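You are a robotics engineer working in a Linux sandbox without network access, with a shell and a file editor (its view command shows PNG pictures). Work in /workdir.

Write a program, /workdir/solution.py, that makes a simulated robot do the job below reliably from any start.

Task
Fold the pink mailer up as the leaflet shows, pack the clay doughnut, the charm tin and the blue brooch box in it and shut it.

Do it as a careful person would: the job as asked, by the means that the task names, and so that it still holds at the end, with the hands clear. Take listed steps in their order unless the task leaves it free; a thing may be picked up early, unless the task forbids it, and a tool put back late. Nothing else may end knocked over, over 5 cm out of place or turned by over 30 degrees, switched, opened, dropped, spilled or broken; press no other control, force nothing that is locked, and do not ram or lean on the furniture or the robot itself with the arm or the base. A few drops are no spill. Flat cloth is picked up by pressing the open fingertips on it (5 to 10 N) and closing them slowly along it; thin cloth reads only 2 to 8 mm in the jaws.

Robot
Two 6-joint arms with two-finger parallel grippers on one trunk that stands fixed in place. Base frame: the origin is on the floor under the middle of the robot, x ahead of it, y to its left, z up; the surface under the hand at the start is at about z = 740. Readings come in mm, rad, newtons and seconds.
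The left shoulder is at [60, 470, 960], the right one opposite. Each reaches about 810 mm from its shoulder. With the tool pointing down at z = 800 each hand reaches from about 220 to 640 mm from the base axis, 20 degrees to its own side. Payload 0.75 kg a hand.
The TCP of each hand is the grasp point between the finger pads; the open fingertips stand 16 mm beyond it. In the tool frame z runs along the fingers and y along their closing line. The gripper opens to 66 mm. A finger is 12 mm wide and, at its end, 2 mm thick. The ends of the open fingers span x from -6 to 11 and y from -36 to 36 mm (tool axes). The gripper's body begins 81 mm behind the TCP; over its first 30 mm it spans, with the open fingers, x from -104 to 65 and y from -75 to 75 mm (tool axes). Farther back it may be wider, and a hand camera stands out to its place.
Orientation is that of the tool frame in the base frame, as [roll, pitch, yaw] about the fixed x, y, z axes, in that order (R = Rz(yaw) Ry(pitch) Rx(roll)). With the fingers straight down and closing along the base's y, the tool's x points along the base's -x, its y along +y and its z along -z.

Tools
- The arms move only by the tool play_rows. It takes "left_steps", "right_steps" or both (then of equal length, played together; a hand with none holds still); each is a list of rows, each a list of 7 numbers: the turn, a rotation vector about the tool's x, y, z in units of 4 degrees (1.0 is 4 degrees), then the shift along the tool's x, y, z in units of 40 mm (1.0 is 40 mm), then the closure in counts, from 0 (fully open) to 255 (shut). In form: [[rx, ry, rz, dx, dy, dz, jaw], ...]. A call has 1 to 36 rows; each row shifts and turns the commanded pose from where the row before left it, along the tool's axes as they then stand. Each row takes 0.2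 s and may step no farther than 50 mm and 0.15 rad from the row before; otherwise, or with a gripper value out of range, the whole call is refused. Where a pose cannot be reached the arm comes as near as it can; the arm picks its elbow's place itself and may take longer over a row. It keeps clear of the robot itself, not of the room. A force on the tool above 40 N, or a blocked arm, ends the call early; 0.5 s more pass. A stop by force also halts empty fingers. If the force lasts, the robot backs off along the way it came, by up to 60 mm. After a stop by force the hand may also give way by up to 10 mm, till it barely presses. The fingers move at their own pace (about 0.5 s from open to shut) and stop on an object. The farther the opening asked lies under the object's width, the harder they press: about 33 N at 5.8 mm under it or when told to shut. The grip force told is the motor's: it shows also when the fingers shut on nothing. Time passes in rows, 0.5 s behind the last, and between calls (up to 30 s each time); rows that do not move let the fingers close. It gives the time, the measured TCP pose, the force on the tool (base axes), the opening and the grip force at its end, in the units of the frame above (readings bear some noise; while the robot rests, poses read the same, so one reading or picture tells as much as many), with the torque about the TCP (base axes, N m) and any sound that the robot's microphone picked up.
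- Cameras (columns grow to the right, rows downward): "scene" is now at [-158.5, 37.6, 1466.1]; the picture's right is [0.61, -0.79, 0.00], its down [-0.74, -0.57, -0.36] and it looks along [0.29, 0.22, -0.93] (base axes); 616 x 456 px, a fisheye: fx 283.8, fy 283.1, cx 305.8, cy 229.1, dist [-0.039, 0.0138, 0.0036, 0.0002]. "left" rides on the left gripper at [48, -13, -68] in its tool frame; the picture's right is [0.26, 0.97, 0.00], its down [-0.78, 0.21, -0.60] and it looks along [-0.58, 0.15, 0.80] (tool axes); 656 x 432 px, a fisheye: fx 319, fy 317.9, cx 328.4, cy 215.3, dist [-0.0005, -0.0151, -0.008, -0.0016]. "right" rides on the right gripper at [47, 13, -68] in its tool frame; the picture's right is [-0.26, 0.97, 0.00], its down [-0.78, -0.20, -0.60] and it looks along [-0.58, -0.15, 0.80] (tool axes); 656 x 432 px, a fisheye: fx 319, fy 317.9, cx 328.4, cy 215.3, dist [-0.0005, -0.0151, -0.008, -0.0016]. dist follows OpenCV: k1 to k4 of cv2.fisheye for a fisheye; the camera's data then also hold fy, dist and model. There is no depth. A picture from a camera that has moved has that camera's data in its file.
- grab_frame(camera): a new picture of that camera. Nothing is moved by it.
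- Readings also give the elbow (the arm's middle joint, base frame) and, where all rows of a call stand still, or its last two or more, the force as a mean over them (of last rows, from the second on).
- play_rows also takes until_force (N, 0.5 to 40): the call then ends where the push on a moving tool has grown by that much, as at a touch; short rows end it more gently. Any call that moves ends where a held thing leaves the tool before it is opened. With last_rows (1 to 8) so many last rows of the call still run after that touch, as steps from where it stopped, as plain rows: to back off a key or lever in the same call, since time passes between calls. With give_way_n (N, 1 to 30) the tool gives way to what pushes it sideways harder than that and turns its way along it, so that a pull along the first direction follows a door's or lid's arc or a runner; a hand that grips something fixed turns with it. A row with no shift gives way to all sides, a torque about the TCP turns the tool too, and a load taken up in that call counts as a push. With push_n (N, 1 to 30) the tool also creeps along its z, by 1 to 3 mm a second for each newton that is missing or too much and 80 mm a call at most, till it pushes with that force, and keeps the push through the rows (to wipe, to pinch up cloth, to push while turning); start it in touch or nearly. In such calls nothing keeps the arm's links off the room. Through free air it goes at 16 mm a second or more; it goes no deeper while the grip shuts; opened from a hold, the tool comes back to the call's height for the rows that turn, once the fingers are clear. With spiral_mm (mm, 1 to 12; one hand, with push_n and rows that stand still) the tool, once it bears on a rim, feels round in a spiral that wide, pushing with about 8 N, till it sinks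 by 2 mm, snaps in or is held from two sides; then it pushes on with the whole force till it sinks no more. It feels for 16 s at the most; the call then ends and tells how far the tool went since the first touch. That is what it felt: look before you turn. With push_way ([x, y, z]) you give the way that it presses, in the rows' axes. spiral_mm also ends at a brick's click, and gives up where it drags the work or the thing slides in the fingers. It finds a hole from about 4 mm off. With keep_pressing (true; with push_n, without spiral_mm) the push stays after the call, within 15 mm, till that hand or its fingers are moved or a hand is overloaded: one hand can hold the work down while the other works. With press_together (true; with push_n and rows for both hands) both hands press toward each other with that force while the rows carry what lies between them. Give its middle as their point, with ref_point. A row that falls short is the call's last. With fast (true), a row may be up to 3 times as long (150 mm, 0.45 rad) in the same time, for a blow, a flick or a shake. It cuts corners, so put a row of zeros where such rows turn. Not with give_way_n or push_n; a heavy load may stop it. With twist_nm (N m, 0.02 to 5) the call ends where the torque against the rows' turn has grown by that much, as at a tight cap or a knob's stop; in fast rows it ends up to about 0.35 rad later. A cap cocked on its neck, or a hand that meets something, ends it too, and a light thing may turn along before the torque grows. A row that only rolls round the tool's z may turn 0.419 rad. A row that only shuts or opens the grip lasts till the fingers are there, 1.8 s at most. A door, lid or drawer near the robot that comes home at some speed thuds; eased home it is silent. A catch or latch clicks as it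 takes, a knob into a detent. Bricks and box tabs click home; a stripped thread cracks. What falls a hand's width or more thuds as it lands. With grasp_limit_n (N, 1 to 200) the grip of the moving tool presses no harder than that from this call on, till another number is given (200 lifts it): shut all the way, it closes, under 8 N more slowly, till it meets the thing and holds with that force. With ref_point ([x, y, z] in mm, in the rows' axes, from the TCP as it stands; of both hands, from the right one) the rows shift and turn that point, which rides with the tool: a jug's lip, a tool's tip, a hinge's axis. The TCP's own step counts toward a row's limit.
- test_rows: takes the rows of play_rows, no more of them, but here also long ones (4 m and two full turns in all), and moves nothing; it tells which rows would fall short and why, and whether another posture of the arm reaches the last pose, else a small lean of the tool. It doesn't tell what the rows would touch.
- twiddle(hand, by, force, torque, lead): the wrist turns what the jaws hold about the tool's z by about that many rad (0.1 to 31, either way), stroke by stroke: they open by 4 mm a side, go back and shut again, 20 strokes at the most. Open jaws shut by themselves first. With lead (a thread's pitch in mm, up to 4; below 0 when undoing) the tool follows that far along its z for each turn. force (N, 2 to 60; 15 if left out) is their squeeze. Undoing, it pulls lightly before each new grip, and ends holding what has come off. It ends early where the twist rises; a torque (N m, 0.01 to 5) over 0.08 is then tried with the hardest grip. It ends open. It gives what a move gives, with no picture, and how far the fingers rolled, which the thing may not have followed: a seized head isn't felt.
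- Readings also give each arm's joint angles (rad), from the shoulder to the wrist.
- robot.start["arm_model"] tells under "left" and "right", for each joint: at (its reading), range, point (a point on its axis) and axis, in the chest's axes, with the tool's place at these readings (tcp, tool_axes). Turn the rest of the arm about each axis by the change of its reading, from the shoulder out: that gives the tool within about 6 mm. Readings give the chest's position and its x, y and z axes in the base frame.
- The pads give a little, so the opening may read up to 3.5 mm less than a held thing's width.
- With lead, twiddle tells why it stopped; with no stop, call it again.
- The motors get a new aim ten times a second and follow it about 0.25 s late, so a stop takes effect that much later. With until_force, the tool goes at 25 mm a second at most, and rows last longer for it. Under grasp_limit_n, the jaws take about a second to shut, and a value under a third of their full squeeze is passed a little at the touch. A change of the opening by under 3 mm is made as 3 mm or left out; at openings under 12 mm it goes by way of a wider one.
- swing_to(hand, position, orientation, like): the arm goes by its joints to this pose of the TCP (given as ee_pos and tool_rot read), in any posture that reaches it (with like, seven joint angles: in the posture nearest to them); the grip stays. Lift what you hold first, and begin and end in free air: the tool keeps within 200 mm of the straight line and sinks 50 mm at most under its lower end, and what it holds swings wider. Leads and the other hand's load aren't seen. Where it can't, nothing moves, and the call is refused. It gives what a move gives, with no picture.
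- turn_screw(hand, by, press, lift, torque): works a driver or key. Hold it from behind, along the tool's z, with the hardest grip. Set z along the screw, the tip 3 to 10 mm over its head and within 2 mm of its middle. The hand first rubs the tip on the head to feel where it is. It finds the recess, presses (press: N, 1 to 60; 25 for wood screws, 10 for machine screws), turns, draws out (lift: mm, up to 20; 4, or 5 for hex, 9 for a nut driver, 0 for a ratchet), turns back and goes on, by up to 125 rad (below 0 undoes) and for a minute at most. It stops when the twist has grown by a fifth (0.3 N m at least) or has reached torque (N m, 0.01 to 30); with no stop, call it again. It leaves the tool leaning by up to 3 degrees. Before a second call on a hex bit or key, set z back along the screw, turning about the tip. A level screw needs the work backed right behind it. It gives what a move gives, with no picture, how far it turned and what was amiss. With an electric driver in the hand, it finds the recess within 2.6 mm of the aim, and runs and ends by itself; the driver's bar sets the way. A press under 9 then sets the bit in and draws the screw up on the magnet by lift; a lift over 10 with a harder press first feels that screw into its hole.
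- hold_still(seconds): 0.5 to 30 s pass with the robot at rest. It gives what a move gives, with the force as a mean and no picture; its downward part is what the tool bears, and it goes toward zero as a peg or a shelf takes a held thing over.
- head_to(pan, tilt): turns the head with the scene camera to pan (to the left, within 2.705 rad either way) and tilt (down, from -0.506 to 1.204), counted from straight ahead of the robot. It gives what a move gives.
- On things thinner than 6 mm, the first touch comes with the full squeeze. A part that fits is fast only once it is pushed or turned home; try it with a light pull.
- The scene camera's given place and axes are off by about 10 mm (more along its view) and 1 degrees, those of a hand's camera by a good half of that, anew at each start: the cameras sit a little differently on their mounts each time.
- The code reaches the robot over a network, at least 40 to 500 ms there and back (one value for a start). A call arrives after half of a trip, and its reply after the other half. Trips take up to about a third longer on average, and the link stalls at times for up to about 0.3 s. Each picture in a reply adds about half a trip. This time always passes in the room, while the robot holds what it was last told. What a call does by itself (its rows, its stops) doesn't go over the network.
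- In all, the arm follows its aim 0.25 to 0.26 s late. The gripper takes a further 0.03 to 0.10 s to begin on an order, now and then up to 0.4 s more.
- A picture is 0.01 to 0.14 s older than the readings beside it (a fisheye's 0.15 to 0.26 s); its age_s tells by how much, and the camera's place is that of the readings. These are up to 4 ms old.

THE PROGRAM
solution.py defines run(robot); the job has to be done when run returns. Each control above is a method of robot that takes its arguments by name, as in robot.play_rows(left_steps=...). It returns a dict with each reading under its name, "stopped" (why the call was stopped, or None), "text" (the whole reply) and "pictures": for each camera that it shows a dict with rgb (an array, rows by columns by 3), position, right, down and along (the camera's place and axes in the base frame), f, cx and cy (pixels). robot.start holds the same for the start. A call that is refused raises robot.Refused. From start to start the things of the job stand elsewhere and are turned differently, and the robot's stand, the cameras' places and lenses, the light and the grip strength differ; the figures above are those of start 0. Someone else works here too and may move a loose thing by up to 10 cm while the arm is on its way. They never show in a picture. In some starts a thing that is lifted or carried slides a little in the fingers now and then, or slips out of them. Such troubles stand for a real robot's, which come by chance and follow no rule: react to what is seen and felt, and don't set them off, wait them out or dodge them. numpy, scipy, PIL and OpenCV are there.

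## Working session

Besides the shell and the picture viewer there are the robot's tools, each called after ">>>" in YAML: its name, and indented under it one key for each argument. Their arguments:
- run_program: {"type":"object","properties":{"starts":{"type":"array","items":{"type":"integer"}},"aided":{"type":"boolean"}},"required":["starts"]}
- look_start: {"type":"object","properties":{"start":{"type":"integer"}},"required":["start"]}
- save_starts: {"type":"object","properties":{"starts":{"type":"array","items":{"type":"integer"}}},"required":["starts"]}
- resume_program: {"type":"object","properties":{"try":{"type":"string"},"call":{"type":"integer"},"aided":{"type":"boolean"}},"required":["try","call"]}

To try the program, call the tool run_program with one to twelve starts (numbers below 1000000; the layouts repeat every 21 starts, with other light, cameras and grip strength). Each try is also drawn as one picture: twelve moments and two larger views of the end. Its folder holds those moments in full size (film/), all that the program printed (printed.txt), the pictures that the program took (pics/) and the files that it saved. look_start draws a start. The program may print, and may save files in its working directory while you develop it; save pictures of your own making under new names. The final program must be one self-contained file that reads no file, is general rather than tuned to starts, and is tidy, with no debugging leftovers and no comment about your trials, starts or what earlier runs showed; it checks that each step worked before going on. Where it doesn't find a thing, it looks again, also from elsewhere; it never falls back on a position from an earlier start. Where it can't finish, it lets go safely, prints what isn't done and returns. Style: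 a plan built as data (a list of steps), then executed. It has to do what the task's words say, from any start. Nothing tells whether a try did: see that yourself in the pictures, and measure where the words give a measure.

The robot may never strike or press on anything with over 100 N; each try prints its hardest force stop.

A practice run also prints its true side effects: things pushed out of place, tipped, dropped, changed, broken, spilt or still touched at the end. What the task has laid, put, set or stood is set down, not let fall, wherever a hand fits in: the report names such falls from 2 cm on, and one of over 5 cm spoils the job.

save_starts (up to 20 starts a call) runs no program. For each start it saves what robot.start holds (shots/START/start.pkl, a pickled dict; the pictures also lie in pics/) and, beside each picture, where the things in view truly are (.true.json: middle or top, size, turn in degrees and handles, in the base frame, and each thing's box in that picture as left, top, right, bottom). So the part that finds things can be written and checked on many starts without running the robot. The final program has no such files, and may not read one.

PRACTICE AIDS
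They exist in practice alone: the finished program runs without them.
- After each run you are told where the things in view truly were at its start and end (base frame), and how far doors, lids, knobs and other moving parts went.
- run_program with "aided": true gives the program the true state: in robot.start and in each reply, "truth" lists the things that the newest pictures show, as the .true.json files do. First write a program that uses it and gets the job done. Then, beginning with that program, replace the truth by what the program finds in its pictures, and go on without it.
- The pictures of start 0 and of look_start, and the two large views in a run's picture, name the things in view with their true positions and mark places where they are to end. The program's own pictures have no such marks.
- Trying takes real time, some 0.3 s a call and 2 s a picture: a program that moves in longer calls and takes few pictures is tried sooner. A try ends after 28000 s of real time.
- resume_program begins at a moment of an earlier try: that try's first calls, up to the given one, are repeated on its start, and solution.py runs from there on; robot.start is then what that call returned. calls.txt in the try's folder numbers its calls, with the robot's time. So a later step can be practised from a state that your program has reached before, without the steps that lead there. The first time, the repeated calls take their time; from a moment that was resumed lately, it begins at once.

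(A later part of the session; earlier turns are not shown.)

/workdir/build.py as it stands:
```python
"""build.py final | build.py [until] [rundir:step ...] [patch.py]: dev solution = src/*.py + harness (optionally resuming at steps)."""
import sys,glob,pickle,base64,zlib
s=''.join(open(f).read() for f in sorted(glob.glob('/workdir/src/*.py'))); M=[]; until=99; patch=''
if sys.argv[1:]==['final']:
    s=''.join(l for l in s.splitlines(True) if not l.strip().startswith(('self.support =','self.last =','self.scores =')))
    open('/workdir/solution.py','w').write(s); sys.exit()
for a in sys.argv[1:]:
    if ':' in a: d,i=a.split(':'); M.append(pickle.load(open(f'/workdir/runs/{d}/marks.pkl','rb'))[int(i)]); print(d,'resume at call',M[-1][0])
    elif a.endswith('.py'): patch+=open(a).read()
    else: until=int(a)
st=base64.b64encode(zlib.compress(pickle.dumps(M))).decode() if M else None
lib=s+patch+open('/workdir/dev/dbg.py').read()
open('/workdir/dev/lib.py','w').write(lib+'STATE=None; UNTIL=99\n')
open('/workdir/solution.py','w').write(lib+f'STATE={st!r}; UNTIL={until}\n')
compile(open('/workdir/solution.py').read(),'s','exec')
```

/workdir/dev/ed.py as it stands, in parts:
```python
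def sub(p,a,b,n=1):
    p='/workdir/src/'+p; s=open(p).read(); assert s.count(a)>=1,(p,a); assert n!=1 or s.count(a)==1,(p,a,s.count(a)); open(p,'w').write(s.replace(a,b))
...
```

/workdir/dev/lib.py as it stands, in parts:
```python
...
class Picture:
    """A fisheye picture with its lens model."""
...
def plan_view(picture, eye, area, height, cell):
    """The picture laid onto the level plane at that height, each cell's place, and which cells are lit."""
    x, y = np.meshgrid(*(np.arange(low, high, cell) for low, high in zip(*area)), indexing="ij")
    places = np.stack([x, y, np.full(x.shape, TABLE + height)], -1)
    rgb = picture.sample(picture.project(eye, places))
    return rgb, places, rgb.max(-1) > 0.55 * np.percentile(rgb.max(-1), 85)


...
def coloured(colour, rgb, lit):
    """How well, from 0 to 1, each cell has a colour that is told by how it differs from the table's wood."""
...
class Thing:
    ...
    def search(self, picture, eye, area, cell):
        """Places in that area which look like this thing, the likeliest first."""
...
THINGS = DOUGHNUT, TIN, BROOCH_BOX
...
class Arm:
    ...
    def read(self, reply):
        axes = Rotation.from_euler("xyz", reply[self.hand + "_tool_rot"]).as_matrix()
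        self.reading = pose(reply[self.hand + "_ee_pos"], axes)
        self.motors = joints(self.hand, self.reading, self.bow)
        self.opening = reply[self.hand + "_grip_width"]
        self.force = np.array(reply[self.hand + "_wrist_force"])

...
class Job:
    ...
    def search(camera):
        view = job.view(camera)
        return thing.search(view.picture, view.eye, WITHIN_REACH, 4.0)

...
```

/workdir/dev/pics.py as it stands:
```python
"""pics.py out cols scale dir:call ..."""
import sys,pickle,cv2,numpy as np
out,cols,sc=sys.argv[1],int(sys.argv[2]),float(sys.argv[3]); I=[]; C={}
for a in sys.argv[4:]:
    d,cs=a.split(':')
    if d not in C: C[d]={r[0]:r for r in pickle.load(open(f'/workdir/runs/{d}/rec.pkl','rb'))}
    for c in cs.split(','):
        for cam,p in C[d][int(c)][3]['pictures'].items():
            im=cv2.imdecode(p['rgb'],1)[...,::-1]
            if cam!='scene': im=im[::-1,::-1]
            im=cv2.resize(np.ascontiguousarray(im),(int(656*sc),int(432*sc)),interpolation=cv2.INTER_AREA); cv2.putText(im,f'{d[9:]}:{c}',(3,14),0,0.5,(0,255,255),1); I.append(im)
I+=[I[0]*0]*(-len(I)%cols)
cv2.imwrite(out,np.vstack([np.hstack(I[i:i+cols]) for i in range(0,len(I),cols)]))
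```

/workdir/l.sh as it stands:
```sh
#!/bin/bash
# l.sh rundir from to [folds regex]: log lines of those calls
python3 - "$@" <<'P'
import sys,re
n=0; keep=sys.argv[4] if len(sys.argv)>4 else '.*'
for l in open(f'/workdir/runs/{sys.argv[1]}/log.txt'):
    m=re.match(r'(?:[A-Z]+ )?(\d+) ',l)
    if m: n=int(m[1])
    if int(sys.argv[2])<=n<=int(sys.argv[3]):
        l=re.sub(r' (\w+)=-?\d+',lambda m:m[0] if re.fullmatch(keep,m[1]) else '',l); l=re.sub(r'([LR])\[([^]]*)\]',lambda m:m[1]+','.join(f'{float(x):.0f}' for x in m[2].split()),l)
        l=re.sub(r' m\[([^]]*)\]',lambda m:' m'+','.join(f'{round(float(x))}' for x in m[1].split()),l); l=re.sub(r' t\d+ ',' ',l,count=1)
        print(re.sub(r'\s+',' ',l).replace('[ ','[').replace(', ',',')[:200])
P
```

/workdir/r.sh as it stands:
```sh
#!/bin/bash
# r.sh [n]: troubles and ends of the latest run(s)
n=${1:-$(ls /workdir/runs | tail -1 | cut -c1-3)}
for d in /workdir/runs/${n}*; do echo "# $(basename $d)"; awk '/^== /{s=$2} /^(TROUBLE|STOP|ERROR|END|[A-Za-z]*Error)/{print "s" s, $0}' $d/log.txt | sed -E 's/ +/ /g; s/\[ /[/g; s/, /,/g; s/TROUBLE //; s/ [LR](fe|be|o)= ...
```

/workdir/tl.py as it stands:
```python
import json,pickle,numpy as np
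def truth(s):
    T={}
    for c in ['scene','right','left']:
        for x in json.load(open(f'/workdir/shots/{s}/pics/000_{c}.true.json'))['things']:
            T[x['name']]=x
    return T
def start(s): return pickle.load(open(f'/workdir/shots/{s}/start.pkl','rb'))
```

```bash
cd /workdir && cat src/c_xsearch.py dev/dbg.py && ./r.sh 050
```

```text
# ---------------------------------------------------------------- searching the table

WHOLE_TABLE = (60, -560), (820, 640)
FAR = 630       # the leaflet stands beyond this, and its drawings look a little like the things


def plan_view(picture, eye, area, height, cell):
    """The picture laid onto the level plane at that height, each cell's place, and which cells are lit."""
    x, y = np.meshgrid(*(np.arange(low, high, cell) for low, high in zip(*area)), indexing="ij")
    places = np.stack([x, y, np.full(x.shape, TABLE + height)], -1)
    rgb = picture.sample(picture.project(eye, places))
    return rgb, places, rgb.max(-1) > 0.55 * np.percentile(rgb.max(-1), 85)


def shadow(points, eye, height):
    """Where points seem to lie on the level plane at that height."""
    rays = points - eye[:3, 3]
    return (eye[:3, 3] + rays * (TABLE + height - eye[2, 3]) / rays[:, 2:])[:, :2]


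def stencil(outlines, cell, half):
    shape = np.zeros((2 * half + 1,) * 2, np.uint8)
    for outline in outlines:
        cv2.fillPoly(shape, [np.round(16 * (outline[:, ::-1] / cell + half)).astype(np.int32)], 1, shift=4)
    return shape


def mean_under(evidence, shape):
    return cv2.filter2D(evidence.astype(np.float32), -1, shape / max(shape.sum(), 1), borderType=cv2.BORDER_CONSTANT)


def search_mailer(picture, eye, folds, headings, cell=4.0):
    """Match the mailer's shape, at all places and these angles, to the pink parts of a picture."""
    rgb, places, lit = plan_view(picture, eye, WHOLE_TABLE, CARD, cell)
    pink = pinkness(rgb)
    evidence = np.clip((pink - np.median(pink[lit]) - 0.08) / 0.05, -1, 1) * (lit | (pink > 0.2))
    best, found = 0.35, None
    for degrees in headings:
        frames = Mailer(on_table(370, 0, degrees), folds).frames
        outlines = [shadow(carry(frame, np.insert(panel[3], 2, CARD, 1)), eye, CARD) - (370, 0)
                    for frame, panel in zip(frames, PANELS.values())]
        shape = stencil(outlines, cell, int(300 / cell))
        score = mean_under(evidence, shape) - 0.2 * mean_under(evidence, cv2.dilate(shape, np.ones((7, 7))) - shape)
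        if score.max() > best:
            best, found = score.max(), on_table(*places.reshape(-1, 3)[score.argmax(), :2], degrees)
    return found


def circles(*radii_and_heights):
    angles = np.arange(0, 360, 15)
    return np.concatenate([np.c_[r * cos(angles), r * sin(angles), np.full(24, z)] for r, z in radii_and_heights])


def coloured(colour, rgb, lit):
    """How well, from 0 to 1, each cell has a colour that is told by how it differs from the table's wood."""
    logs = np.log(rgb + 4)
    tints = np.stack([logs[..., 0] - logs[..., 1], logs[..., 2] - logs[..., 1], logs[..., 1], logs.max(-1)])
    wood = lit & (pinkness(rgb) < 0.1)
    if wood.sum() < 100:
        return np.zeros(lit.shape)
    red, blue, light, brightest = tints - np.median(tints[:, wood], axis=1)[:, None, None]
    return np.clip(colour(red, blue, light), 0, 1) * (brightest > -1.4)


def brown(red, blue, light):
    return np.minimum(red / 0.2, (0.3 * red + 0.04 - blue) / 0.08)


def white(red, blue, light):
    return np.min([(blue - 0.03) / 0.08, (light + 0.4) / 0.2, (0.14 - red) / 0.08, (red + 0.27) / 0.08], axis=0)


def azure(red, blue, light):
    return np.minimum((-red - 0.12) / 0.15, (blue - 0.15) / 0.15)


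class Thing:
    """Something to be packed: its colour, the points that bound that colour, its length and its width."""

    def __init__(self, name, colour, points, length, width):
        self.name, self.colour, self.points, self.length, self.width = name, colour, points, length, width
        self.headings = range(0, 180, 5) if length > width else [0]

    def grips(self):
        """The turns at which the jaws can close on it, each with the width between them."""
        if self.length > self.width:
            return [(0, self.width), (180, self.width), (90, self.length), (270, self.length)]
        return [(degrees, self.width) for degrees in range(0, 360, 15)]

    def search(self, picture, eye, area, cell):
        """Places in that area which look like this thing, the likeliest first."""
        height = self.points[:, 2].mean()
        rgb, places, lit = plan_view(picture, eye, area, height, cell)
        evidence = coloured(self.colour, rgb, lit)
        middle, half = np.mean(area, axis=0), int(55 / cell)
        sector = (np.arctan2(*np.mgrid[-half:half + 1, -half:half + 1]) * 3 / np.pi // 1) % 6
        scores = []
        for degrees in self.headings:
            outline = shadow(carry(on_table(*middle, degrees), self.points), eye, height) - middle
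            shape = stencil([cv2.convexHull(outline.astype(np.float32))[:, 0]], cell, half)
            ring = (ndimage.distance_transform_edt(1 - shape) < 1 + 8 / cell) - shape
            contrasts = np.sort([mean_under(evidence, shape * (sector == n)) - mean_under(evidence, ring * (sector == n))
                                 for n in range(6)], axis=0)
            scores.append(np.minimum(contrasts.mean(0), 2 * contrasts[:2].mean(0)) - mean_under(evidence, 1 - shape - ring))
        score = np.max(scores, axis=0) - 0.17 * (places[..., 0] > FAR)
        peaks = np.argwhere((score > 0.45) & (score == ndimage.maximum_filter(score, half)))
        self.scores = sorted((score[tuple(peak)] for peak in peaks), reverse=True)
        return [on_table(*places[i, j, :2], self.headings[np.argmax([s[i, j] for s in scores])])
                for i, j in sorted(peaks, key=lambda peak: -score[tuple(peak)])]


DOUGHNUT = Thing("clay doughnut", brown, circles((17.5, 4), (19.7, 9), (17.5, 15)), 40, 40)
TIN = Thing("charm tin", white, circles((21, 20)), 44, 44)
BROOCH_BOX = Thing("blue brooch box", azure,
                   np.array([(x, y, z) for x in (-24, 24) for y in (-18, 18) for z in (0, 20)]), 48, 36)
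THINGS = DOUGHNUT, TIN, BROOCH_BOX


# ---- development harness
import sys, pickle, time, base64, zlib, traceback
np.set_printoptions(precision=1, suppress=True, linewidth=220)
LOG=[]; REC=[]
def log(*a): LOG.append(' '.join(str(x) for x in a))
TN={'front wall':'front','back wall':'back','lid':'lid','tuck flap':'tuck'}
for _h in ('left','right'):
    for _a,_b in (('front ear','front ear'),('back ear','back ear'),('lid wing','wing'),('outer wall','outer'),('wall top','top'),('inner wall','inner')): TN[_h+' '+_a]=_h+' '+_b
def short(n): return n.replace('left ','L').replace('right ','R').replace('front ear','fe').replace('back ear','be').replace('outer','o').replace('inner','i').replace('top','t').replace('wing','w')
def fmt(f,lim=0.6): return ' '.join(f'{short(k)}={f[k]:.0f}' for k in CREASES if k in f and abs(f[k])>lim)
class Spy:
    def __init__(s,robot): s.r=robot; s.start=robot.start; s.Refused=robot.Refused; s.n=0; s.job=None; s.folds={}; s.now={}; s.things={}; s.t=0; s.see(robot.start)
    def see(s,rep):
        s.now={}
        if 'left_ee_pos' in rep: s.last=rep
        for t in rep.get('truth') or []:
            if 'now' in t: s.now[TN[t['name'][12:]]]=t['now']
            else: s.things[t['name']]=t
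        s.folds.update(s.now)
    def state(s):
        m=s.things.get('pink mailer')
        return (f"M{[int(v) for v in m['centre']]}a{m['yaw']+90:.0f}"+(f"t{m['tilt']}" if m['tilt'] else '')+' '+fmt(s.now)) if m else ''
    def __getattr__(s,name):
        def call(**kw):
            rep=getattr(s.r,name)(**kw); s.n+=1; s.see(rep); s.t=rep.get('t',s.t); s.name=name; s.kw=kw; s.rep=rep
            REC.append((s.n,name,kw,rep)); return rep
        return call
_take=Rig.take
def take(self,reply):
    s=self.robot
    try: _take(self,reply)
    except Trouble as e: log('STOP',s.n,e); raise
    o=f'{s.n} t{s.t:.0f} {where()}'; B=inverse(s.job.place) if s.job is not None and s.job.place is not None else np.eye(4)
    for h,a in self.arms.items():
        if h+'_steps' in s.kw: o+=f" {h[0].upper()}{(B@a.tip)[:3,3]} m{a.miss} F{a.force.round().astype(int)} w{a.opening:.1f}"
    log(o,s.state(),reply.get('heard') or '',reply['stopped'] or ''); return reply
Rig.take=take
def where():
    f=sys._getframe(1)
    while f and (f.f_code.co_name in ('take','play','move','go','work','fly','rest','settle','look','look2','fold','<lambda>','carry_through','together','swing','view','picture','require','init2','search2')): f=f.f_back
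    return f'{f.f_code.co_name}:{f.f_lineno-f.f_code.co_firstlineno}'
def init2(self,*a): Exception.__init__(self,*a); log('TROUBLE',JOB[0].rig.robot.n,where(),*a,'|',JOB[0].rig.robot.state())
Trouble.__init__=init2
JOB=[]
_look=Job.look; _fit=Job.fit
def fit2(self,*a): f=_fit(self,*a); FITS.append(f); return f
Job.fit=fit2; FITS=[]
def look2(self,*cams,**k):
    FITS.clear(); s=self.rig.robot; n0=s.n; LOOKS[n0+1]=dump(self,True)
    try: _look(self,*cams,**k)
    finally:
        P,f=true_state(s.rep,s.folds); F=max(FITS[1:] or FITS,key=lambda f:f.score); e=inverse(P)@F.mailer.place if P is not None else np.full((4,4),np.nan)
        log(f'LOOK {n0+1} {where()}',''.join(c[0] for c in cams),*[f'{x.support[0]:.0f}/{x.support[1]}~{x.doubt[:2].max():.1f}' for x in FITS],'err',np.r_[e[:2,3],heading(e)],fmt({c:F.mailer.folds[c]-s.now[c] for c in s.now},5))
Job.look=look2; LOOKS={}
_view=Job.view
def view2(self,c): v=_view(self,c); REC[-1][2]['eye']=v.eye; return v
Job.view=view2
_search=Thing.search
def search2(self,picture,eye,area,cell):
    F=_search(self,picture,eye,area,cell)
    if JOB:
        s=JOB[0].rig.robot; t=s.things.get(self.name)
        if t: log(f'FIND {s.n} {where()} {self.name[:7]} c{cell} true',t['centre'],t['yaw'],t['tilt'],*[f"{f[:2,3]-t['centre'][:2]} {(heading(f)-t['yaw']+90)%180-90:.0f} {sc:.2f};" for f,sc in zip(F[:2],self.scores)])
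    return F
Thing.search=search2
def dump(job,light=False):
    d={k:v for k,v in job.__dict__.items() if k not in ('rig','hands','survey')}
    return pickle.dumps(plain(dict(job=d,arms=job.rig.arms,holding={h:x.holding for h,x in job.hands.items()},survey=None if light or job.survey is None else {k:v for k,v in job.survey.__dict__.items() if k!='arms'})))
def plain(o):
    if isinstance(o,dict): return {k:plain(v) for k,v in o.items() if k!='rgb'}
    if type(o) in (list,tuple): return type(o)(plain(v) for v in o)
    if type(o).__name__ in ('Arm','Aim','Picture'): return {'__cls':type(o).__name__,**plain(o.__dict__)}
    return o
def unplain(o):
    if isinstance(o,dict):
        d={k:unplain(v) for k,v in o.items() if k!='__cls'}
        if '__cls' not in o: return d
        x=object.__new__(globals()[o['__cls']]); x.__dict__.update(d); return x
    if type(o) in (list,tuple): return type(o)(unplain(v) for v in o)
    return o
def revive(b,robot=None):
    d=unplain(pickle.loads(b)); keep=Arm.__init__; Arm.__init__=lambda self,h,s:self.__dict__.update(d['arms'][h].__dict__)
    job=Job(robot or type('R',(),{'start':None})); Arm.__init__=keep; job.__dict__.update(d['job'])
    for h,x in d['holding'].items(): job.hands[h].holding=x
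    if d['survey']: job.survey=object.__new__(Survey); job.survey.__dict__.update(d['survey'],arms=job.rig.arms)
    return job
MARKS={}
def key(rep): return tuple(np.round([*rep['left_ee_pos'],*rep['right_ee_pos']]))
_carry_out=carry_out
class Enough(Exception): pass
def carry_out(job,action,*a):
    i=next((i for i,p in enumerate(FULL) if p[1:]==(action,*a)),None); s=job.rig.robot
    if i is not None:
        MARKS[i]=(s.n,dump(job),key(s.last),dict(s.folds),i); log(f'== {i} {FULL[i][0]} (call {s.n}, t{s.t:.0f})',s.state())
        if i>=UNTIL: raise Enough
    return _carry_out(job,action,*a)
_run=run; FULL=list(PLAN)
def run(robot):
    spy=Spy(robot); t0=time.time(); keep=Job
    if STATE:
        spy.n,b,_,f,i=min(pickle.loads(zlib.decompress(base64.b64decode(STATE))),key=lambda m:np.abs(np.subtract(m[2],key(robot.start))).sum())
        job=revive(b,spy); spy.folds={**f,**spy.folds}; PLAN[:]=FULL[i:]
    else: job=Job(spy)
    spy.job=job; JOB[:]=[job]; globals()['Job']=type('J',(),{'__new__':lambda *a:job,'recover':keep.recover}); globals()['print']=lambda *a:log('PRINT',*a)
    try: _run(spy)
    except Enough: pass
    except Exception: log('ERROR',traceback.format_exc())
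    log('END',f't{spy.t:.0f}',spy.state(),*[f"{n[:7]}{[int(v) for v in carry(inverse(job.place),t['centre'])]}t{t['tilt']}" for n,t in spy.things.items() if 'mailer' not in n and job.place is not None],'real',round(time.time()-t0),'cpu',round(time.process_time()))
    open('log.txt','w').write('\n'.join(LOG)+'\n'); pickle.dump(MARKS,open('marks.pkl','wb')); pickle.dump(LOOKS,open('looks.pkl','wb'))
    for n,name,kw,rep in REC:
        for p in rep.get('pictures',{}).values(): p['rgb']=cv2.imencode('.jpg',np.asarray(p['rgb']),[cv2.IMWRITE_JPEG_QUALITY,96,cv2.IMWRITE_JPEG_SAMPLING_FACTOR,cv2.IMWRITE_JPEG_SAMPLING_FACTOR_444])[1]
    pickle.dump(REC,open('rec.pkl','wb'))
CEN={'floor':(0,0),'front':(-83,0),'back':(83,0),'lid':(164.5,0),'tuck':(242.3,0)}
for _h,_s in SIDE.items():
    for _n,(_x,_y) in {'wing':(165.6,96.3),'back ear':(81.7,109.6),'front ear':(-81.7,109.6),'outer':(0,115),'top':(0,144.8),'inner':(0,174.2)}.items(): CEN[_h+' '+_n]=(_x,_s*_y)
def true_state(rep,folds=None):
    T={('floor' if t['name']=='pink mailer' else TN.get(t['name'][12:])):t for t in rep.get('truth') or [] if t['name'].startswith('pink')}; T.pop(None,None)
    f=dict(folds or {}); f.update({n:t['now'] for n,t in T.items() if 'now' in t}); F=panel_frames(f)
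    ok=lambda n: n=='floor' or (n in T and ok(PANELS[n][0]))
    N=[n for n in T if ok(n)]
    if len(N)<3: return None,f
    a=np.array([carry(F[n],(*CEN[n],1.5))[:2] for n in N]); b=np.array([T[n]['centre'][:2] for n in N])
    ac,bc=a-a.mean(0),b-b.mean(0); t=np.arctan2((ac[:,0]*bc[:,1]-ac[:,1]*bc[:,0]).sum(),(ac*bc).sum())
    return on_table(*(b.mean(0)-turn(Z*t)[:2,:2]@a.mean(0)),np.degrees(t)),f
# 050_start29
s1 36 look_closely:6 the clay doughnut is not where it was | M[352,174,741]a5 
s1 55 look_closely:6 the clay doughnut is not where it was | M[352,174,741]a5 
s1 72 look_closely:6 the clay doughnut is not where it was | M[352,174,741]a5 
s1 89 look_closely:6 the clay doughnut is not where it was | M[352,174,741]a5 
s1 END t127 M[352,174,741]a5 clay do[160,-333,9]t0 charm t[128,-222,10]t0 blue br[235,195,10]t0 real 99 cpu 13
# 050_start30
s26 582 shut_lid:20 the tuck flap has not gone in behind the front wall | M[328,52,741]a1 front=89 back=92 lid=16 tuck=80 Lw=95 Lt=92 Li=87 Rw=93 Rt=92 Ri=87
s26 613 tuck_in:19 a pose was out of reach | M[314,83,741]a-19 front=90 lid=68 tuck=86 Lw=95 Lt=92 Li=87 Rw=93 Rt=92
s26 645 tuck_in:19 a pose was out of reach | M[314,92,741]a-21 front=90 lid=67 tuck=85 Lw=95 Lt=92 Li=87 Rw=93 Rt=92
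s26 675 tuck_in:19 a pose was out of reach | M[312,105,741]a-21 front=90 lid=66 tuck=87 Lw=95 Lt=92 Li=87 Rw=93 Rt=92
s26 END t1180 M[297,123,741]a-14 front=90 back=91 lid=38 tuck=79 Lw=95 Lt=92 Li=87 Rw=93 Rt=92 clay do[22,15,12]t0 charm t[-35,-25,13]t0 blue br[-40,49,13]t0 real 1135 cpu 51
# 050_start31
s21 462 set_wing:21 the left wing does not stay square | M[368,48,741]a0 front=90 back=90 lid=-1 Lw=90 Li=87 Rw=94 Rt=93 Ri=88
s26 587 shut_lid:29 the lid does not stay shut | M[337,57,741]a-4 front=89 back=90 lid=82 tuck=96 Lw=89 Lt=92 Rw=94 Rt=90
s26 614 shut_lid:29 the lid does not stay shut | M[307,64,741]a-1 front=89 back=90 lid=82 tuck=96 Lw=89 Lt=92 Rw=94 Rt=90
s26 641 shut_lid:29 the lid does not stay shut | M[307,64,741]a-1 front=89 back=91 lid=91 Lw=89 Lt=92 Li=87 Rw=94 Rt=90 Ri=89
s26 658 tuck_in:3 a pose was out of reach | M[307,64,741]a-1 front=89 back=91 lid=91 Lw=89 Lt=92 Li=87 Rw=94 Rt=90 Ri=89
s26 END t1170 M[307,64,741]a-1 front=89 back=91 lid=91 Lw=89 Lt=92 Li=87 Rt=90 Ri=89 clay do[58,-4,12]t0 charm t[-30,-32,13]t0 blue br[-20,33,13]t0 real 1110 cpu 53
# 050_start32
s1 38 look_closely:6 the charm tin is not where it was | M[360,47,741]a30 
s2 177 slide:13 the mailer does not slide to where the hands reach it | M[341,42,742]a3 
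s26 638 shut_lid:29 the lid does not stay shut | M[340,54,741]a1 front=89 back=90 lid=82 tuck=96 Lw=94 Lt=92 Rw=94 Rt=92
s26 665 shut_lid:29 the lid does not stay shut | M[313,64,741]a3 front=89 back=90 lid=82 tuck=96 Lw=94 Lt=92 Rw=94 Rt=92
s26 END t1168 M[313,64,741]a3 front=89 back=91 lid=92 tuck=88 Lw=94 Lt=92 Li=87 Rw=94 Rt=92 Ri=87 clay do[41,-12,12]t0 charm t[-31,-34,13]t0 blue br[-23,32,13]t0 real 1111 cpu 57
# 050_start33
s13 313 lock_side:20 the left side wall has sprung open | M[366,-13,741]a-2 front=90 back=87 Lt=80 Rfe=91 Rbe=91 Rw=1 Ro=1
s13 351 lock_side:23 a move was stopped: stopped in row 2 (left hand): the force on the tool passed its limit at 45 N (the readings are from after the stop); the commanded pose is now the measured one | M[367,-
s13 STOP 351 a move was stopped: stopped in row 2 (left hand): the force on the tool passed its limit at 45 N (the readings are from after the stop); the commanded pose is now the measured one
s13 378 lock_side:23 a move was stopped: stopped in row 2 (left hand): the force on the tool passed its limit at 52 N (the readings are from after the stop); the commanded pose is now the measured one | M[368,-
s13 STOP 378 a move was stopped: stopped in row 2 (left hand): the force on the tool passed its limit at 52 N (the readings are from after the stop); the commanded pose is now the measured one
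s13 398 span_ears:12 a move was stopped: stopped in row 2 (right hand): the force on the tool passed its limit at 40 N (the readings are from after the stop); the commanded pose is now the measured one | M[379,
s13 STOP 398 a move was stopped: stopped in row 2 (right hand): the force on the tool passed its limit at 40 N (the readings are from after the stop); the commanded pose is now the measured one
s13 END t737 M[379,-12,741]a3 Lt=93 Li=86 Rbe=82 Rw=1 clay do[29,-393,9]t0 charm t[109,-442,10]t0 blue br[148,421,10]t0 real 664 cpu 28
# 050_start35
s26 552 shut_lid:29 the lid does not stay shut | M[334,57,741]a1 front=89 back=90 lid=82 tuck=96 Lw=95 Lt=92 Rw=93 Rt=92
s26 572 shut_lid:23 a move was stopped: stopped in row 1 (left hand): the force on the tool passed its limit at 42 N (the readings are from after the stop); the commanded pose is now the measured one | M[334,57
s26 STOP 572 a move was stopped: stopped in row 1 (left hand): the force on the tool passed its limit at 42 N (the readings are from after the stop); the commanded pose is now the measured one
s26 595 shut_lid:23 a move was stopped: stopped in row 1 (left hand): the force on the tool passed its limit at 42 N (the readings are from after the stop); the commanded pose is now the measured one | M[314,58
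s26 STOP 595 a move was stopped: stopped in row 1 (left hand): the force on the tool passed its limit at 42 N (the readings are from after the stop); the commanded pose is now the measured one
s26 618 shut_lid:23 a move was stopped: stopped in row 1 (left hand): the force on the tool passed its limit at 44 N (the readings are from after the stop); the commanded pose is now the measured one | M[316,54
s26 STOP 618 a move was stopped: stopped in row 1 (left hand): the force on the tool passed its limit at 44 N (the readings are from after the stop); the commanded pose is now the measured one
s26 END t1221 M[316,54,741]a3 front=89 back=89 lid=83 tuck=95 Lw=95 Lt=92 Rw=93 Rt=92 clay do[39,-3,12]t0 charm t[-27,-36,13]t0 blue br[1,28,13]t0 real 1126 cpu 46
# 050_start36
s26 519 tuck_in:19 a pose was out of reach | M[352,58,742]a1 front=90 lid=77 tuck=126 Lw=94 Lt=92 Li=87 Rw=94 Rt=91 Ri=88
s26 541 back_up:6 a pose was out of reach | M[336,69,741]a4 front=90 back=91 lid=43 tuck=75 Lw=94 Lt=92 Li=87 Rw=94 Rt=91
s26 562 back_up:6 a pose was out of reach | M[336,69,741]a4 front=90 back=91 lid=43 tuck=75 Lw=94 Lt=92 Li=87 Rw=94 Rt=91 Ri=88
s26 583 back_up:6 a pose was out of reach | M[336,69,741]a4 front=90 back=91 lid=43 tuck=75 Lw=94 Lt=92 Li=87 Rw=94 Rt=91 Ri=88
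s26 END t1048 M[336,69,741]a4 front=90 back=91 lid=43 tuck=75 Lw=94 Lt=92 Li=87 Rw=94 Rt=91 clay do[21,3,12]t0 charm t[-26,-36,13]t0 blue br[-23,36,13]t0 real 983 cpu 45
# 050_start37
s13 316 lock_side:20 the left side wall has sprung open | M[368,-13,741]a2 front=90 back=88 lid=-1 Lt=80 Rfe=94 Rbe=93 Rw=1 Ro=1
s13 355 lock_side:23 a move was stopped: stopped in row 2 (left hand): the force on the tool passed its limit at 47 N (the readings are from after the stop); the commanded pose is now the measured one | M[367,-
s13 STOP 355 a move was stopped: stopped in row 2 (left hand): the force on the tool passed its limit at 47 N (the readings are from after the stop); the commanded pose is now the measured one
s13 376 span_ears:12 a move was stopped: stopped in row 2 (right hand): the force on the tool passed its limit at 40 N (the readings are from after the stop); the commanded pose is now the measured one | M[379,
s13 STOP 376 a move was stopped: stopped in row 2 (right hand): the force on the tool passed its limit at 40 N (the readings are from after the stop); the commanded pose is now the measured one
s13 404 lock_side:23 a move was stopped: stopped in row 2 (left hand): the force on the tool passed its limit at 50 N (the readings are from after the stop); the commanded pose is now the measured one | M[383,-
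s13 STOP 404 a move was stopped: stopped in row 2 (left hand): the force on the tool passed its limit at 50 N (the readings are from after the stop); the commanded pose is now the measured one
s13 END t785 M[383,-13,741]a5 Lt=93 Li=86 Rfe=91 Rbe=82 Rw=1 Ro=1 clay do[77,-442,9]t0 charm t[-1,-386,10]t0 blue br[174,374,10]t0 real 699 cpu 28
```

```bash
cd /workdir && python3 dev/pics.py /tmp/a.png 2 0.8 050_start29:36,55 050_start32:38,37 && ./l.sh 050_start29 20 40 zzz
```

```text
21 calibrate:8 R-11,-110,109 m0,-1,-1 F[6 9 -2] w66.0 M[352,174,741]a5 
22 calibrate:9 M[352,174,741]a5 
24 calibrate:8 R21,-123,102 m1,0,-3 F[2 4 0] w66.0 M[352,174,741]a5 
25 calibrate:9 M[352,174,741]a5 
27 calibrate:8 R17,-122,90 m0,0,0 F[6 13 -3] w66.0 M[352,174,741]a5 
28 calibrate:9 M[352,174,741]a5 
30 send:7 M[352,174,741]a5 
== 1 clear a place to fold it (call 31,t50) M[352,174,741]a5 
FIND 32 search:2 clay do c4.0 true [537.0,-145.0,749.0] -80.0 0 [-1. -3.] 80 0.73; 
FIND 33 search:2 charm t c4.0 true [496.0,-37.0,750.0] -91.0 0 [-4. 1.] -89 0.81; 
FIND 34 search:2 blue br c4.0 true [566.0,388.0,750.0] -146.0 0 [-6. 0.] -14 0.55; 
35 pick_up:8 R153,-329,107 m3,1,1 F[-8 -7 -1] w66.0 M[352,174,741]a5 
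FIND 36 look_closely:4 clay do c3.0 true [537.0,-145.0,749.0] -80.0 0 
TROUBLE 36 look_closely:6 the clay doughnut is not where it was | M[352,174,741]a5 
37 withdraw:4 L-66,239,256 m0,0,2 F[1 0 3] w66.0 M[352,174,741]a5 
38 recover:5 L-67,240,252 m0,0,-2 F[0 1 2] w66.0 M[352,174,741]a5 
39 withdraw:4 R153,-329,107 m3,2,1 F[-7 -5 0] w66.0 M[352,174,741]a5 
40 recover:5 R151,-328,150 m1,2,1 F[2 1 -4] w66.0 M[352,174,741]a5 
```

View /tmp/a.png

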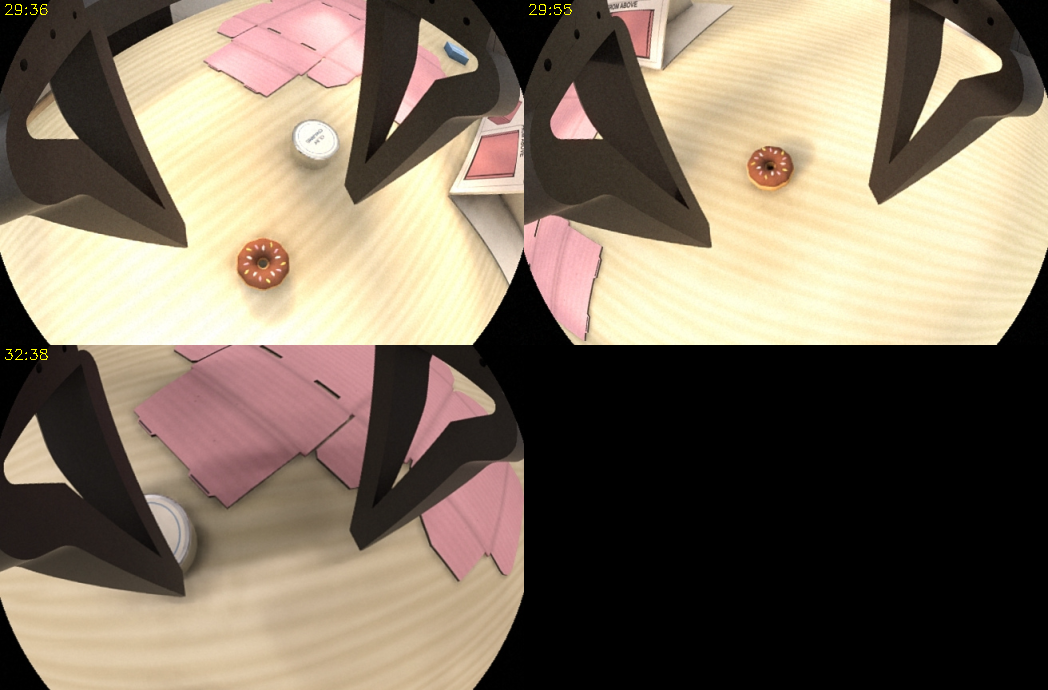

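```bash
cd /workdir && cat dev/t0.py dev/t2.py; grep -n "FIND 3[5-9] " runs/050_start32/log.txt | head; sed -n 1,45p src/c_vision.py
```

```text
"""collect recorded thing searches -> /tmp/things.pkl : (dir,call,cam,data,eye,name,truth,where)"""
import sys,glob,pickle,re,os
D=[]
for d in sorted(glob.glob('/workdir/runs/*')):
    if int(os.path.basename(d)[:3])<47 or not os.path.exists(d+'/rec.pkl'): continue
    R={r[0]:r for r in pickle.load(open(d+'/rec.pkl','rb'))}; seen=set()
    for l in open(d+'/log.txt'):
        m=re.match(r'FIND (\d+) (\w+):\d+ (.{7}) ',l)
        if m and (m[1],m[3]) not in seen:
            seen.add((m[1],m[3])); n,_,kw,rep=R[int(m[1])]
            T={t['name']:t for t in rep.get('truth') or []}; t=[v for k,v in T.items() if k[:7]==m[3]]
            mm=re.search(r'true \[([^]]*)\] (\S+) (\S+)',l); t=t[0] if t else dict(centre=[float(v) for v in mm[1].split(',')],yaw=float(mm[2]),tilt=float(mm[3]),stale=1)
            D.append((os.path.basename(d),n,kw['camera'],rep['pictures'][kw['camera']],kw['eye'],m[3],t,m[2]))
pickle.dump(D,open('/tmp/things.pkl','wb')); print(len(D))
"""evaluate Thing.search on recorded views and on the start pictures"""
import sys; sys.path.insert(0,'/workdir/dev'); sys.path.insert(0,'/workdir')
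src=open('/workdir/dev/lib.py').read().replace('score > 0.42','score > 0.2').replace('score > 0.45','score > 0.2').replace('score > 0.5)','score > 0.2)'); exec(src)
import json,collections
D=pickle.load(open('/tmp/things.pkl','rb')); only=sys.argv[1:] 
for s in range(21):
    st=pickle.load(open(f'/workdir/shots/{s}/start.pkl','rb')); import tl
    T=tl.truth(s)
    for th in THINGS:
        if th.name in T: p=st['pictures']['scene']; D.append((f'000_shot_{s}',0,'scene',p,Picture(p).told,th.name[:7],T[th.name],'shot'))
R=collections.defaultdict(list)
for d,n,cam,data,eye,name,t,wh in D:
    th=next(x for x in THINGS if x.name[:7]==name)
    if only and name[:2] not in only: continue
    p=Picture({**data,'rgb':cv2.imdecode(data['rgb'],1)} if np.ndim(data['rgb'])<3 else data); c=np.array(t['centre'][:2])
    F=th.search(p,eye,*((WITHIN_REACH,4.0) if wh in('locate','search','shot') else ((c-140,c+160),3.0)))
    e=[np.linalg.norm(f[:2,3]-c) for f in F]; lim=45 if wh=='shot' else 22
    true=max([s for s,x in zip(th.scores,e) if x<lim],default=0); false=max([(s,*f[:2,3]) for s,x,f in zip(th.scores,e,F) if x>=lim],default=(0,0,0))
    R[name,wh[:5],cam[0]=='s'].append((true,false,d[9:],n))
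for k,v in sorted(R.items()):
    print(k,len(v),'med %.2f'%np.median([x[0] for x in v]),'| low',*[f'{x[0]:.2f}@{x[2]}:{x[3]}' for x in sorted(v)[:4]],'| false',*[f'{x[1][0]:.2f}@{x[2]}:{x[3]}({x[1][1]:.0f},{x[1][2]:.0f})' for x in sorted(v,key=lambda x:-x[1][0])[:2]])
28:FIND 36 look_closely:4 charm t c3.0 true [554.0, -90.0, 750.0] -13.0 0 [-2.  6.] 13 0.90;
29:FIND 36 look_closely:5 charm t c1.5 true [554.0, -90.0, 750.0] -13.0 0 [-0.5  6. ] 13 0.93;
31:FIND 38 look_closely:4 charm t c3.0 true [501.0, -157.0, 750.0] -19.0 0
# ---------------------------------------------------------------- pictures

class Picture:
    """A fisheye picture with its lens model."""

    def __init__(self, data):
        self.rgb = cv2.GaussianBlur(np.asarray(data["rgb"], np.float32), (0, 0), 0.8)
        self.focal = np.array([data["f"], data["fy"]])
        self.centre = np.array([data["cx"], data["cy"]])
        self.dist = np.r_[np.asarray(data["dist"])[::-1], 1]
        u, _, v = np.linalg.svd(np.c_[data["right"], data["down"], data["along"]])
        self.told = pose(data["position"], u @ v)

    def project(self, eye, points):
        p = carry(inverse(eye), points)
        radius = np.hypot(p[..., 0], p[..., 1]) + 1e-9
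        angle = np.arctan2(radius, p[..., 2])
        bent = angle * np.polyval(self.dist, np.minimum(angle, 1.3) ** 2)
        return self.centre + self.focal * p[..., :2] * (bent / radius)[..., None]

    def rays(self, eye, pixels):
        p = (np.asarray(pixels, float) - self.centre) / self.focal
        bent = angle = np.linalg.norm(p, axis=-1, keepdims=True) + 1e-9
        for _ in range(8):
            angle = bent / np.polyval(self.dist, np.minimum(angle, 1.3) ** 2)
        return np.concatenate([np.sin(angle) * p / bent, np.cos(angle)], -1) @ eye[:3, :3].T

    def sample(self, pixels):
        return sample(self.rgb, pixels)

    def across(self, eye, points, tangents, outward):
        """Where edge points lie in the picture, and the picture's direction across the edge."""
        pixels = self.project(eye, points)
        across = unit((self.project(eye, points + 0.5 * tangents) - pixels)[:, ::-1] * (1, -1))
        sign = ((self.project(eye, points + 0.5 * outward) - pixels) * across).sum(1)
        return pixels, across * np.where(sign < 0, -1, 1)[:, None]


def sample(layers, pixels):
    if not len(pixels):
        return np.zeros((*pixels.shape[:2], layers.shape[2]))
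    return cv2.remap(layers, pixels.astype(np.float32), None, cv2.INTER_LINEAR)


def rose(rgb):
```

```bash
cd /workdir && grep -h "FIND.*pack:" runs/050_start*/log.txt | cut -c1-130
```

```text
FIND 517 pack:23 clay do c2.0 true [393.0, 51.0, 752.0] 179.0 0 [-1.   2.6] 1 0.81;
FIND 536 pack:23 clay do c2.0 true [393.0, 51.0, 752.0] 179.0 0 [-0.1  2.6] 1 0.79;
FIND 536 pack:23 charm t c2.0 true [347.0, 20.0, 753.0] 166.0 0 [-0.1  1.6] 14 0.91;
FIND 560 pack:23 clay do c2.0 true [393.0, 51.0, 752.0] 179.0 0 [-0.8  0.3] 1 0.79;
FIND 560 pack:23 charm t c2.0 true [347.0, 20.0, 753.0] 166.0 0 [ 3.2 59.3] 14 0.63;
FIND 560 pack:23 blue br c2.0 true [349.0, 77.0, 753.0] -177.0 0
FIND 519 pack:23 clay do c2.0 true [399.0, 57.0, 752.0] -160.0 0 [-3.3 -0.9] -20 0.74;
FIND 537 pack:23 clay do c2.0 true [399.0, 57.0, 752.0] -160.0 0 [-2.9  0.8] -20 0.57;
FIND 537 pack:23 charm t c2.0 true [353.0, 26.0, 753.0] 123.0 0 [-2.9 -0.2] 57 0.91;
FIND 557 pack:23 clay do c2.0 true [399.0, 57.0, 752.0] -160.0 0 [-1.4 -1.8] -20 0.79;
FIND 557 pack:23 charm t c2.0 true [353.0, 26.0, 753.0] 123.0 0 [ 0.6 55.2] 57 0.53;
FIND 557 pack:23 blue br c2.0 true [351.0, 80.0, 753.0] 2.0 0 [-3.4 -0.8] -2 0.51;
FIND 563 pack:23 clay do c2.0 true [397.0, 48.0, 752.0] -93.0 0 [-2.4  3.8] -87 0.81;
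FIND 582 pack:23 clay do c2.0 true [397.0, 48.0, 752.0] -93.0 0 [-1.8  4.1] -87 0.82;
FIND 582 pack:23 charm t c2.0 true [350.0, 16.0, 753.0] 122.0 0 [-2.8  2.1] 58 0.93;
FIND 604 pack:23 clay do c2.0 true [397.0, 48.0, 752.0] -93.0 0 [-1.5  2.7] -87 0.78;
FIND 604 pack:23 charm t c2.0 true [350.0, 16.0, 753.0] 122.0 0 [ 5.5 64.7] 58 0.64;
FIND 604 pack:23 blue br c2.0 true [348.0, 76.0, 753.0] 3.0 0
FIND 476 pack:23 clay do c2.0 true [393.0, 48.0, 752.0] 66.0 0 [-4.1  0.1] -66 0.74;
FIND 494 pack:23 clay do c2.0 true [393.0, 48.0, 752.0] 66.0 0 [-3.8  1.8] -66 0.70;
FIND 494 pack:23 charm t c2.0 true [348.0, 19.0, 753.0] -90.0 0 [-2.8  0.8] -90 0.90;
FIND 515 pack:23 clay do c2.0 true [394.0, 47.0, 752.0] 66.0 0 [-2.7 -0.4] -66 0.77;
FIND 515 pack:23 charm t c2.0 true [349.0, 17.0, 753.0] -90.0 0 [-1.7 59.6] -90 0.63;
FIND 515 pack:23 blue br c2.0 true [347.0, 76.0, 753.0] 2.0 0
FIND 462 pack:23 clay do c2.0 true [387.0, 50.0, 752.0] 94.0 0 [ 2.  -1.3] 86 0.85;
FIND 481 pack:23 clay do c2.0 true [387.0, 50.0, 752.0] 94.0 0 [ 2.3 -1. ] 86 0.84;
FIND 481 pack:23 charm t c2.0 true [343.0, 21.0, 753.0] -132.0 0 [ 0.3 -2. ] -48 0.91;
FIND 500 pack:23 clay do c2.0 true [387.0, 50.0, 752.0] 94.0 0 [ 1.5 -2.3] 86 0.79;
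FIND 500 pack:23 charm t c2.0 true [343.0, 20.0, 753.0] -132.0 0 [ 3.5 -0.3] -48 0.46;
FIND 500 pack:23 blue br c2.0 true [343.0, 78.0, 753.0] -85.0 0 [-2.5 -4.3] 0 0.48;
```

```bash
cd /workdir && sed -n 45,60p src/c_vision.py && python3 dev/t0.py && cat > dev/t3.py <<'E'
"""show evidence of one recorded search: t3.py dir:call:name ..."""
import sys; sys.path.insert(0,'/workdir/dev'); sys.path.insert(0,'/workdir')
exec(open('/workdir/dev/lib.py').read().replace('score > 0.45','score > 0.1'))
D=pickle.load(open('/tmp/things.pkl','rb')); rows=[]
for a in sys.argv[1:]:
    d0,n0,nm=a.split(':')
    d,n,cam,data,eye,name,t,wh=next(x for x in D if x[0]==d0 and x[1]==int(n0) and x[5][:2]==nm)
    th=next(x for x in THINGS if x.name[:7]==name); p=Picture({**data,'rgb':cv2.imdecode(data['rgb'],1)}); c=np.array(t['centre'][:2])
    area=(c-150,c+150); F=th.search(p,eye,area,3.0); print(a,[(f[:2,3]-c,round(float(s),2)) for f,s in zip(F[:2],th.scores)])
    rgb,pl,lit=plan_view(p,eye,area,th.points[:,2].mean(),1.0); ev=coloured(th.colour,rgb,lit)
    rows.append(np.vstack([rgb,np.dstack([ev*255]*3)]))
cv2.imwrite('/tmp/a.png',np.hstack(rows)[...,::-1].clip(0,255).astype(np.uint8))
E
python3 dev/t3.py 050_start29:36:cl 050_start29:55:cl 050_start30:560:bl 050_start30:560:ch
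```

```text
def rose(rgb):
    """How far a colour leans to magenta; about zero for wood and for all greys."""
    return rgb @ np.array([0.67, -1, 0.33], np.float32)


def pinkness(rgb):
    return rose(rgb) / (rgb.max(-1) + 1)


def find_blank_edges(picture, eye, points, normals, reach):
    pixels, across = picture.across(eye, points, np.cross(Z, normals), normals)
    steps = np.arange(-reach - 4, reach + 4.01, 0.5)
    strip = picture.sample(pixels[:, None] + across[:, None] * steps[:, None])
    pink, light, tint = pinkness(strip), strip.max(-1), rose(strip)
    lit = light > 0.4 * np.percentile(light, 90)
    if lit.sum() < 100:
517
050_start29:36:cl [(array([-6.,  0.]), 0.34), (array([-78., -36.]), 0.21)]
050_start29:55:cl [(array([-3.,  0.]), 0.41), (array([  15., -111.]), 0.16)]
050_start30:560:bl [(array([0., 3.]), 0.3)]
050_start30:560:ch [(array([ 3., 60.]), 0.69)]
```

View /tmp/a.png

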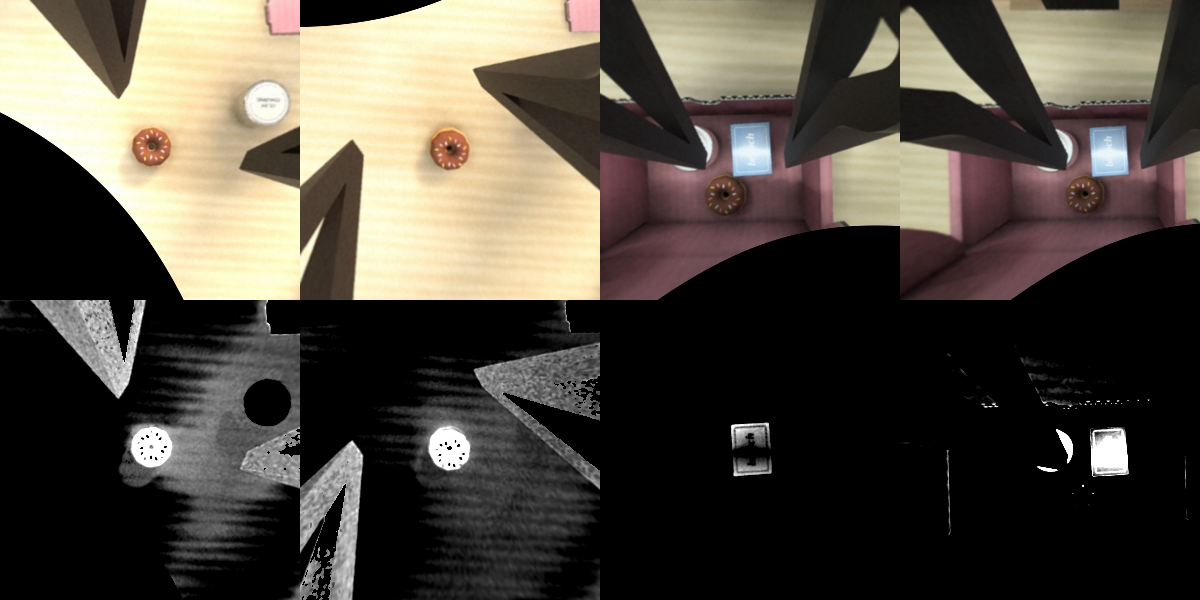

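```bash
cd /workdir && cat dev/ed.py && python3 - <<'E'
import sys; sys.path.insert(0,'dev')
from ed import *
sub('c_xsearch.py','return np.minimum(red / 0.2, (0.3 * red + 0.04 - blue) / 0.08)','return np.minimum((red - 0.07) / 0.13, (0.3 * red + 0.04 - blue) / 0.08)')
E
python3 build.py >/dev/null; (python3 dev/t2.py cl > /tmp/cl.txt &  python3 dev/t2.py bl > /tmp/bl.txt; wait); cat /tmp/cl.txt /tmp/bl.txt | sed 's/start//g'
```

```text
def sub(p,a,b,n=1):
    p='/workdir/src/'+p; s=open(p).read(); assert s.count(a)>=1,(p,a); assert n!=1 or s.count(a)==1,(p,a,s.count(a)); open(p,'w').write(s.replace(a,b))
def between(p,a,b,new):
    p='/workdir/src/'+p; s=open(p).read(); i=s.index(a); j=s.index(b,i) if b else len(s); open(p,'w').write(s[:i]+new+s[j:])
('clay do', 'locat', False) 2 med 0.78 | low 0.77@20:57 0.80@20:81 | false 0.00@20:57(0,0) 0.00@20:81(0,0)
('clay do', 'locat', True) 20 med 0.76 | low 0.00@20:55 0.00@20:79 0.73@0:33 0.74@0:51 | false 0.00@0:33(0,0) 0.00@0:51(0,0)
('clay do', 'look_', False) 90 med 0.75 | low 0.54@29:72 0.68@29:36 0.69@29:89 0.72@0:455 | false 0.25@29:72(460,-180) 0.24@29:53(454,-186)
('clay do', 'pack', False) 15 med 0.75 | low 0.49@31:537 0.60@35:494 0.64@35:476 0.71@35:515 | false 0.22@31:519(412,-26) 0.00@30:517(0,0)
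('clay do', 'searc', True) 57 med 0.75 | low 0.67@32:92 0.70@32:115 0.71@37:72 0.72@32:32 | false 0.00@22:33(0,0) 0.00@22:53(0,0)
('clay do', 'shot', True) 21 med 0.73 | low 0.43@7:0 0.46@9:0 0.52@19:0 0.53@18:0 | false 0.00@0:0(0,0) 0.00@1:0(0,0)
('blue br', 'locat', False) 2 med 0.33 | low 0.00@13:79 0.65@13:83 | false 0.00@13:79(0,0) 0.00@13:83(0,0)
('blue br', 'locat', True) 20 med 0.71 | low 0.41@13:77 0.45@13:55 0.69@20:123 0.70@20:85 | false 0.00@0:35(0,0) 0.00@0:53(0,0)
('blue br', 'look_', False) 48 med 0.77 | low 0.00@41:95 0.57@41:83 0.57@41:513 0.58@27:541 | false 0.59@41:95(493,451) 0.00@0:90(0,0)
('blue br', 'pack', False) 5 med 0.38 | low 0.00@35:515 0.33@30:560 0.38@32:604 0.50@36:500 | false 0.00@30:560(0,0) 0.00@31:557(0,0)
('blue br', 'searc', True) 57 med 0.68 | low 0.54@29:51 0.55@29:70 0.55@29:87 0.55@29:34 | false 0.00@22:35(0,0) 0.00@22:55(0,0)
('blue br', 'shot', True) 21 med 0.69 | low 0.00@5:0 0.56@8:0 0.57@14:0 0.60@12:0 | false 0.63@5:0(524,376) 0.00@0:0(0,0)
```

```bash
cd /workdir && python3 dev/t3.py 049_start41:95:bl 049_start41:83:bl 050_start35:515:bl 047_start13:77:bl 050_start29:51:bl; python3 -c "
import tl; print(tl.truth(5)['blue brooch box'])"; grep -h "FIND 95 " runs/049_start41/log.txt
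```

```text
049_start41:95:bl [(array([-21.,  18.]), 0.54)]
049_start41:83:bl [(array([-6., 18.]), 0.58)]
050_start35:515:bl [(array([0., 0.]), 0.2)]
047_start13:77:bl [(array([-6., -6.]), 0.42)]
050_start29:51:bl [(array([-6.,  0.]), 0.62)]
{'name': 'blue brooch box', 'centre': [532.0, 422.0, 750.0], 'size': [48.0, 36.0, 20.0], 'yaw': -123.0, 'tilt': 0, 'foot_top_z': [740.0, 760.0], 'box': [283, 133, 331, 182]}
FIND 95 look_closely:4 blue br c3.0 true [510.0, 435.0, 750.0] -43.0 0 [-19.  15.] 3 0.56;
FIND 95 look_closely:5 blue br c1.5 true [510.0, 435.0, 750.0] -43.0 0 [-19.   16.5] 3 0.59;
```

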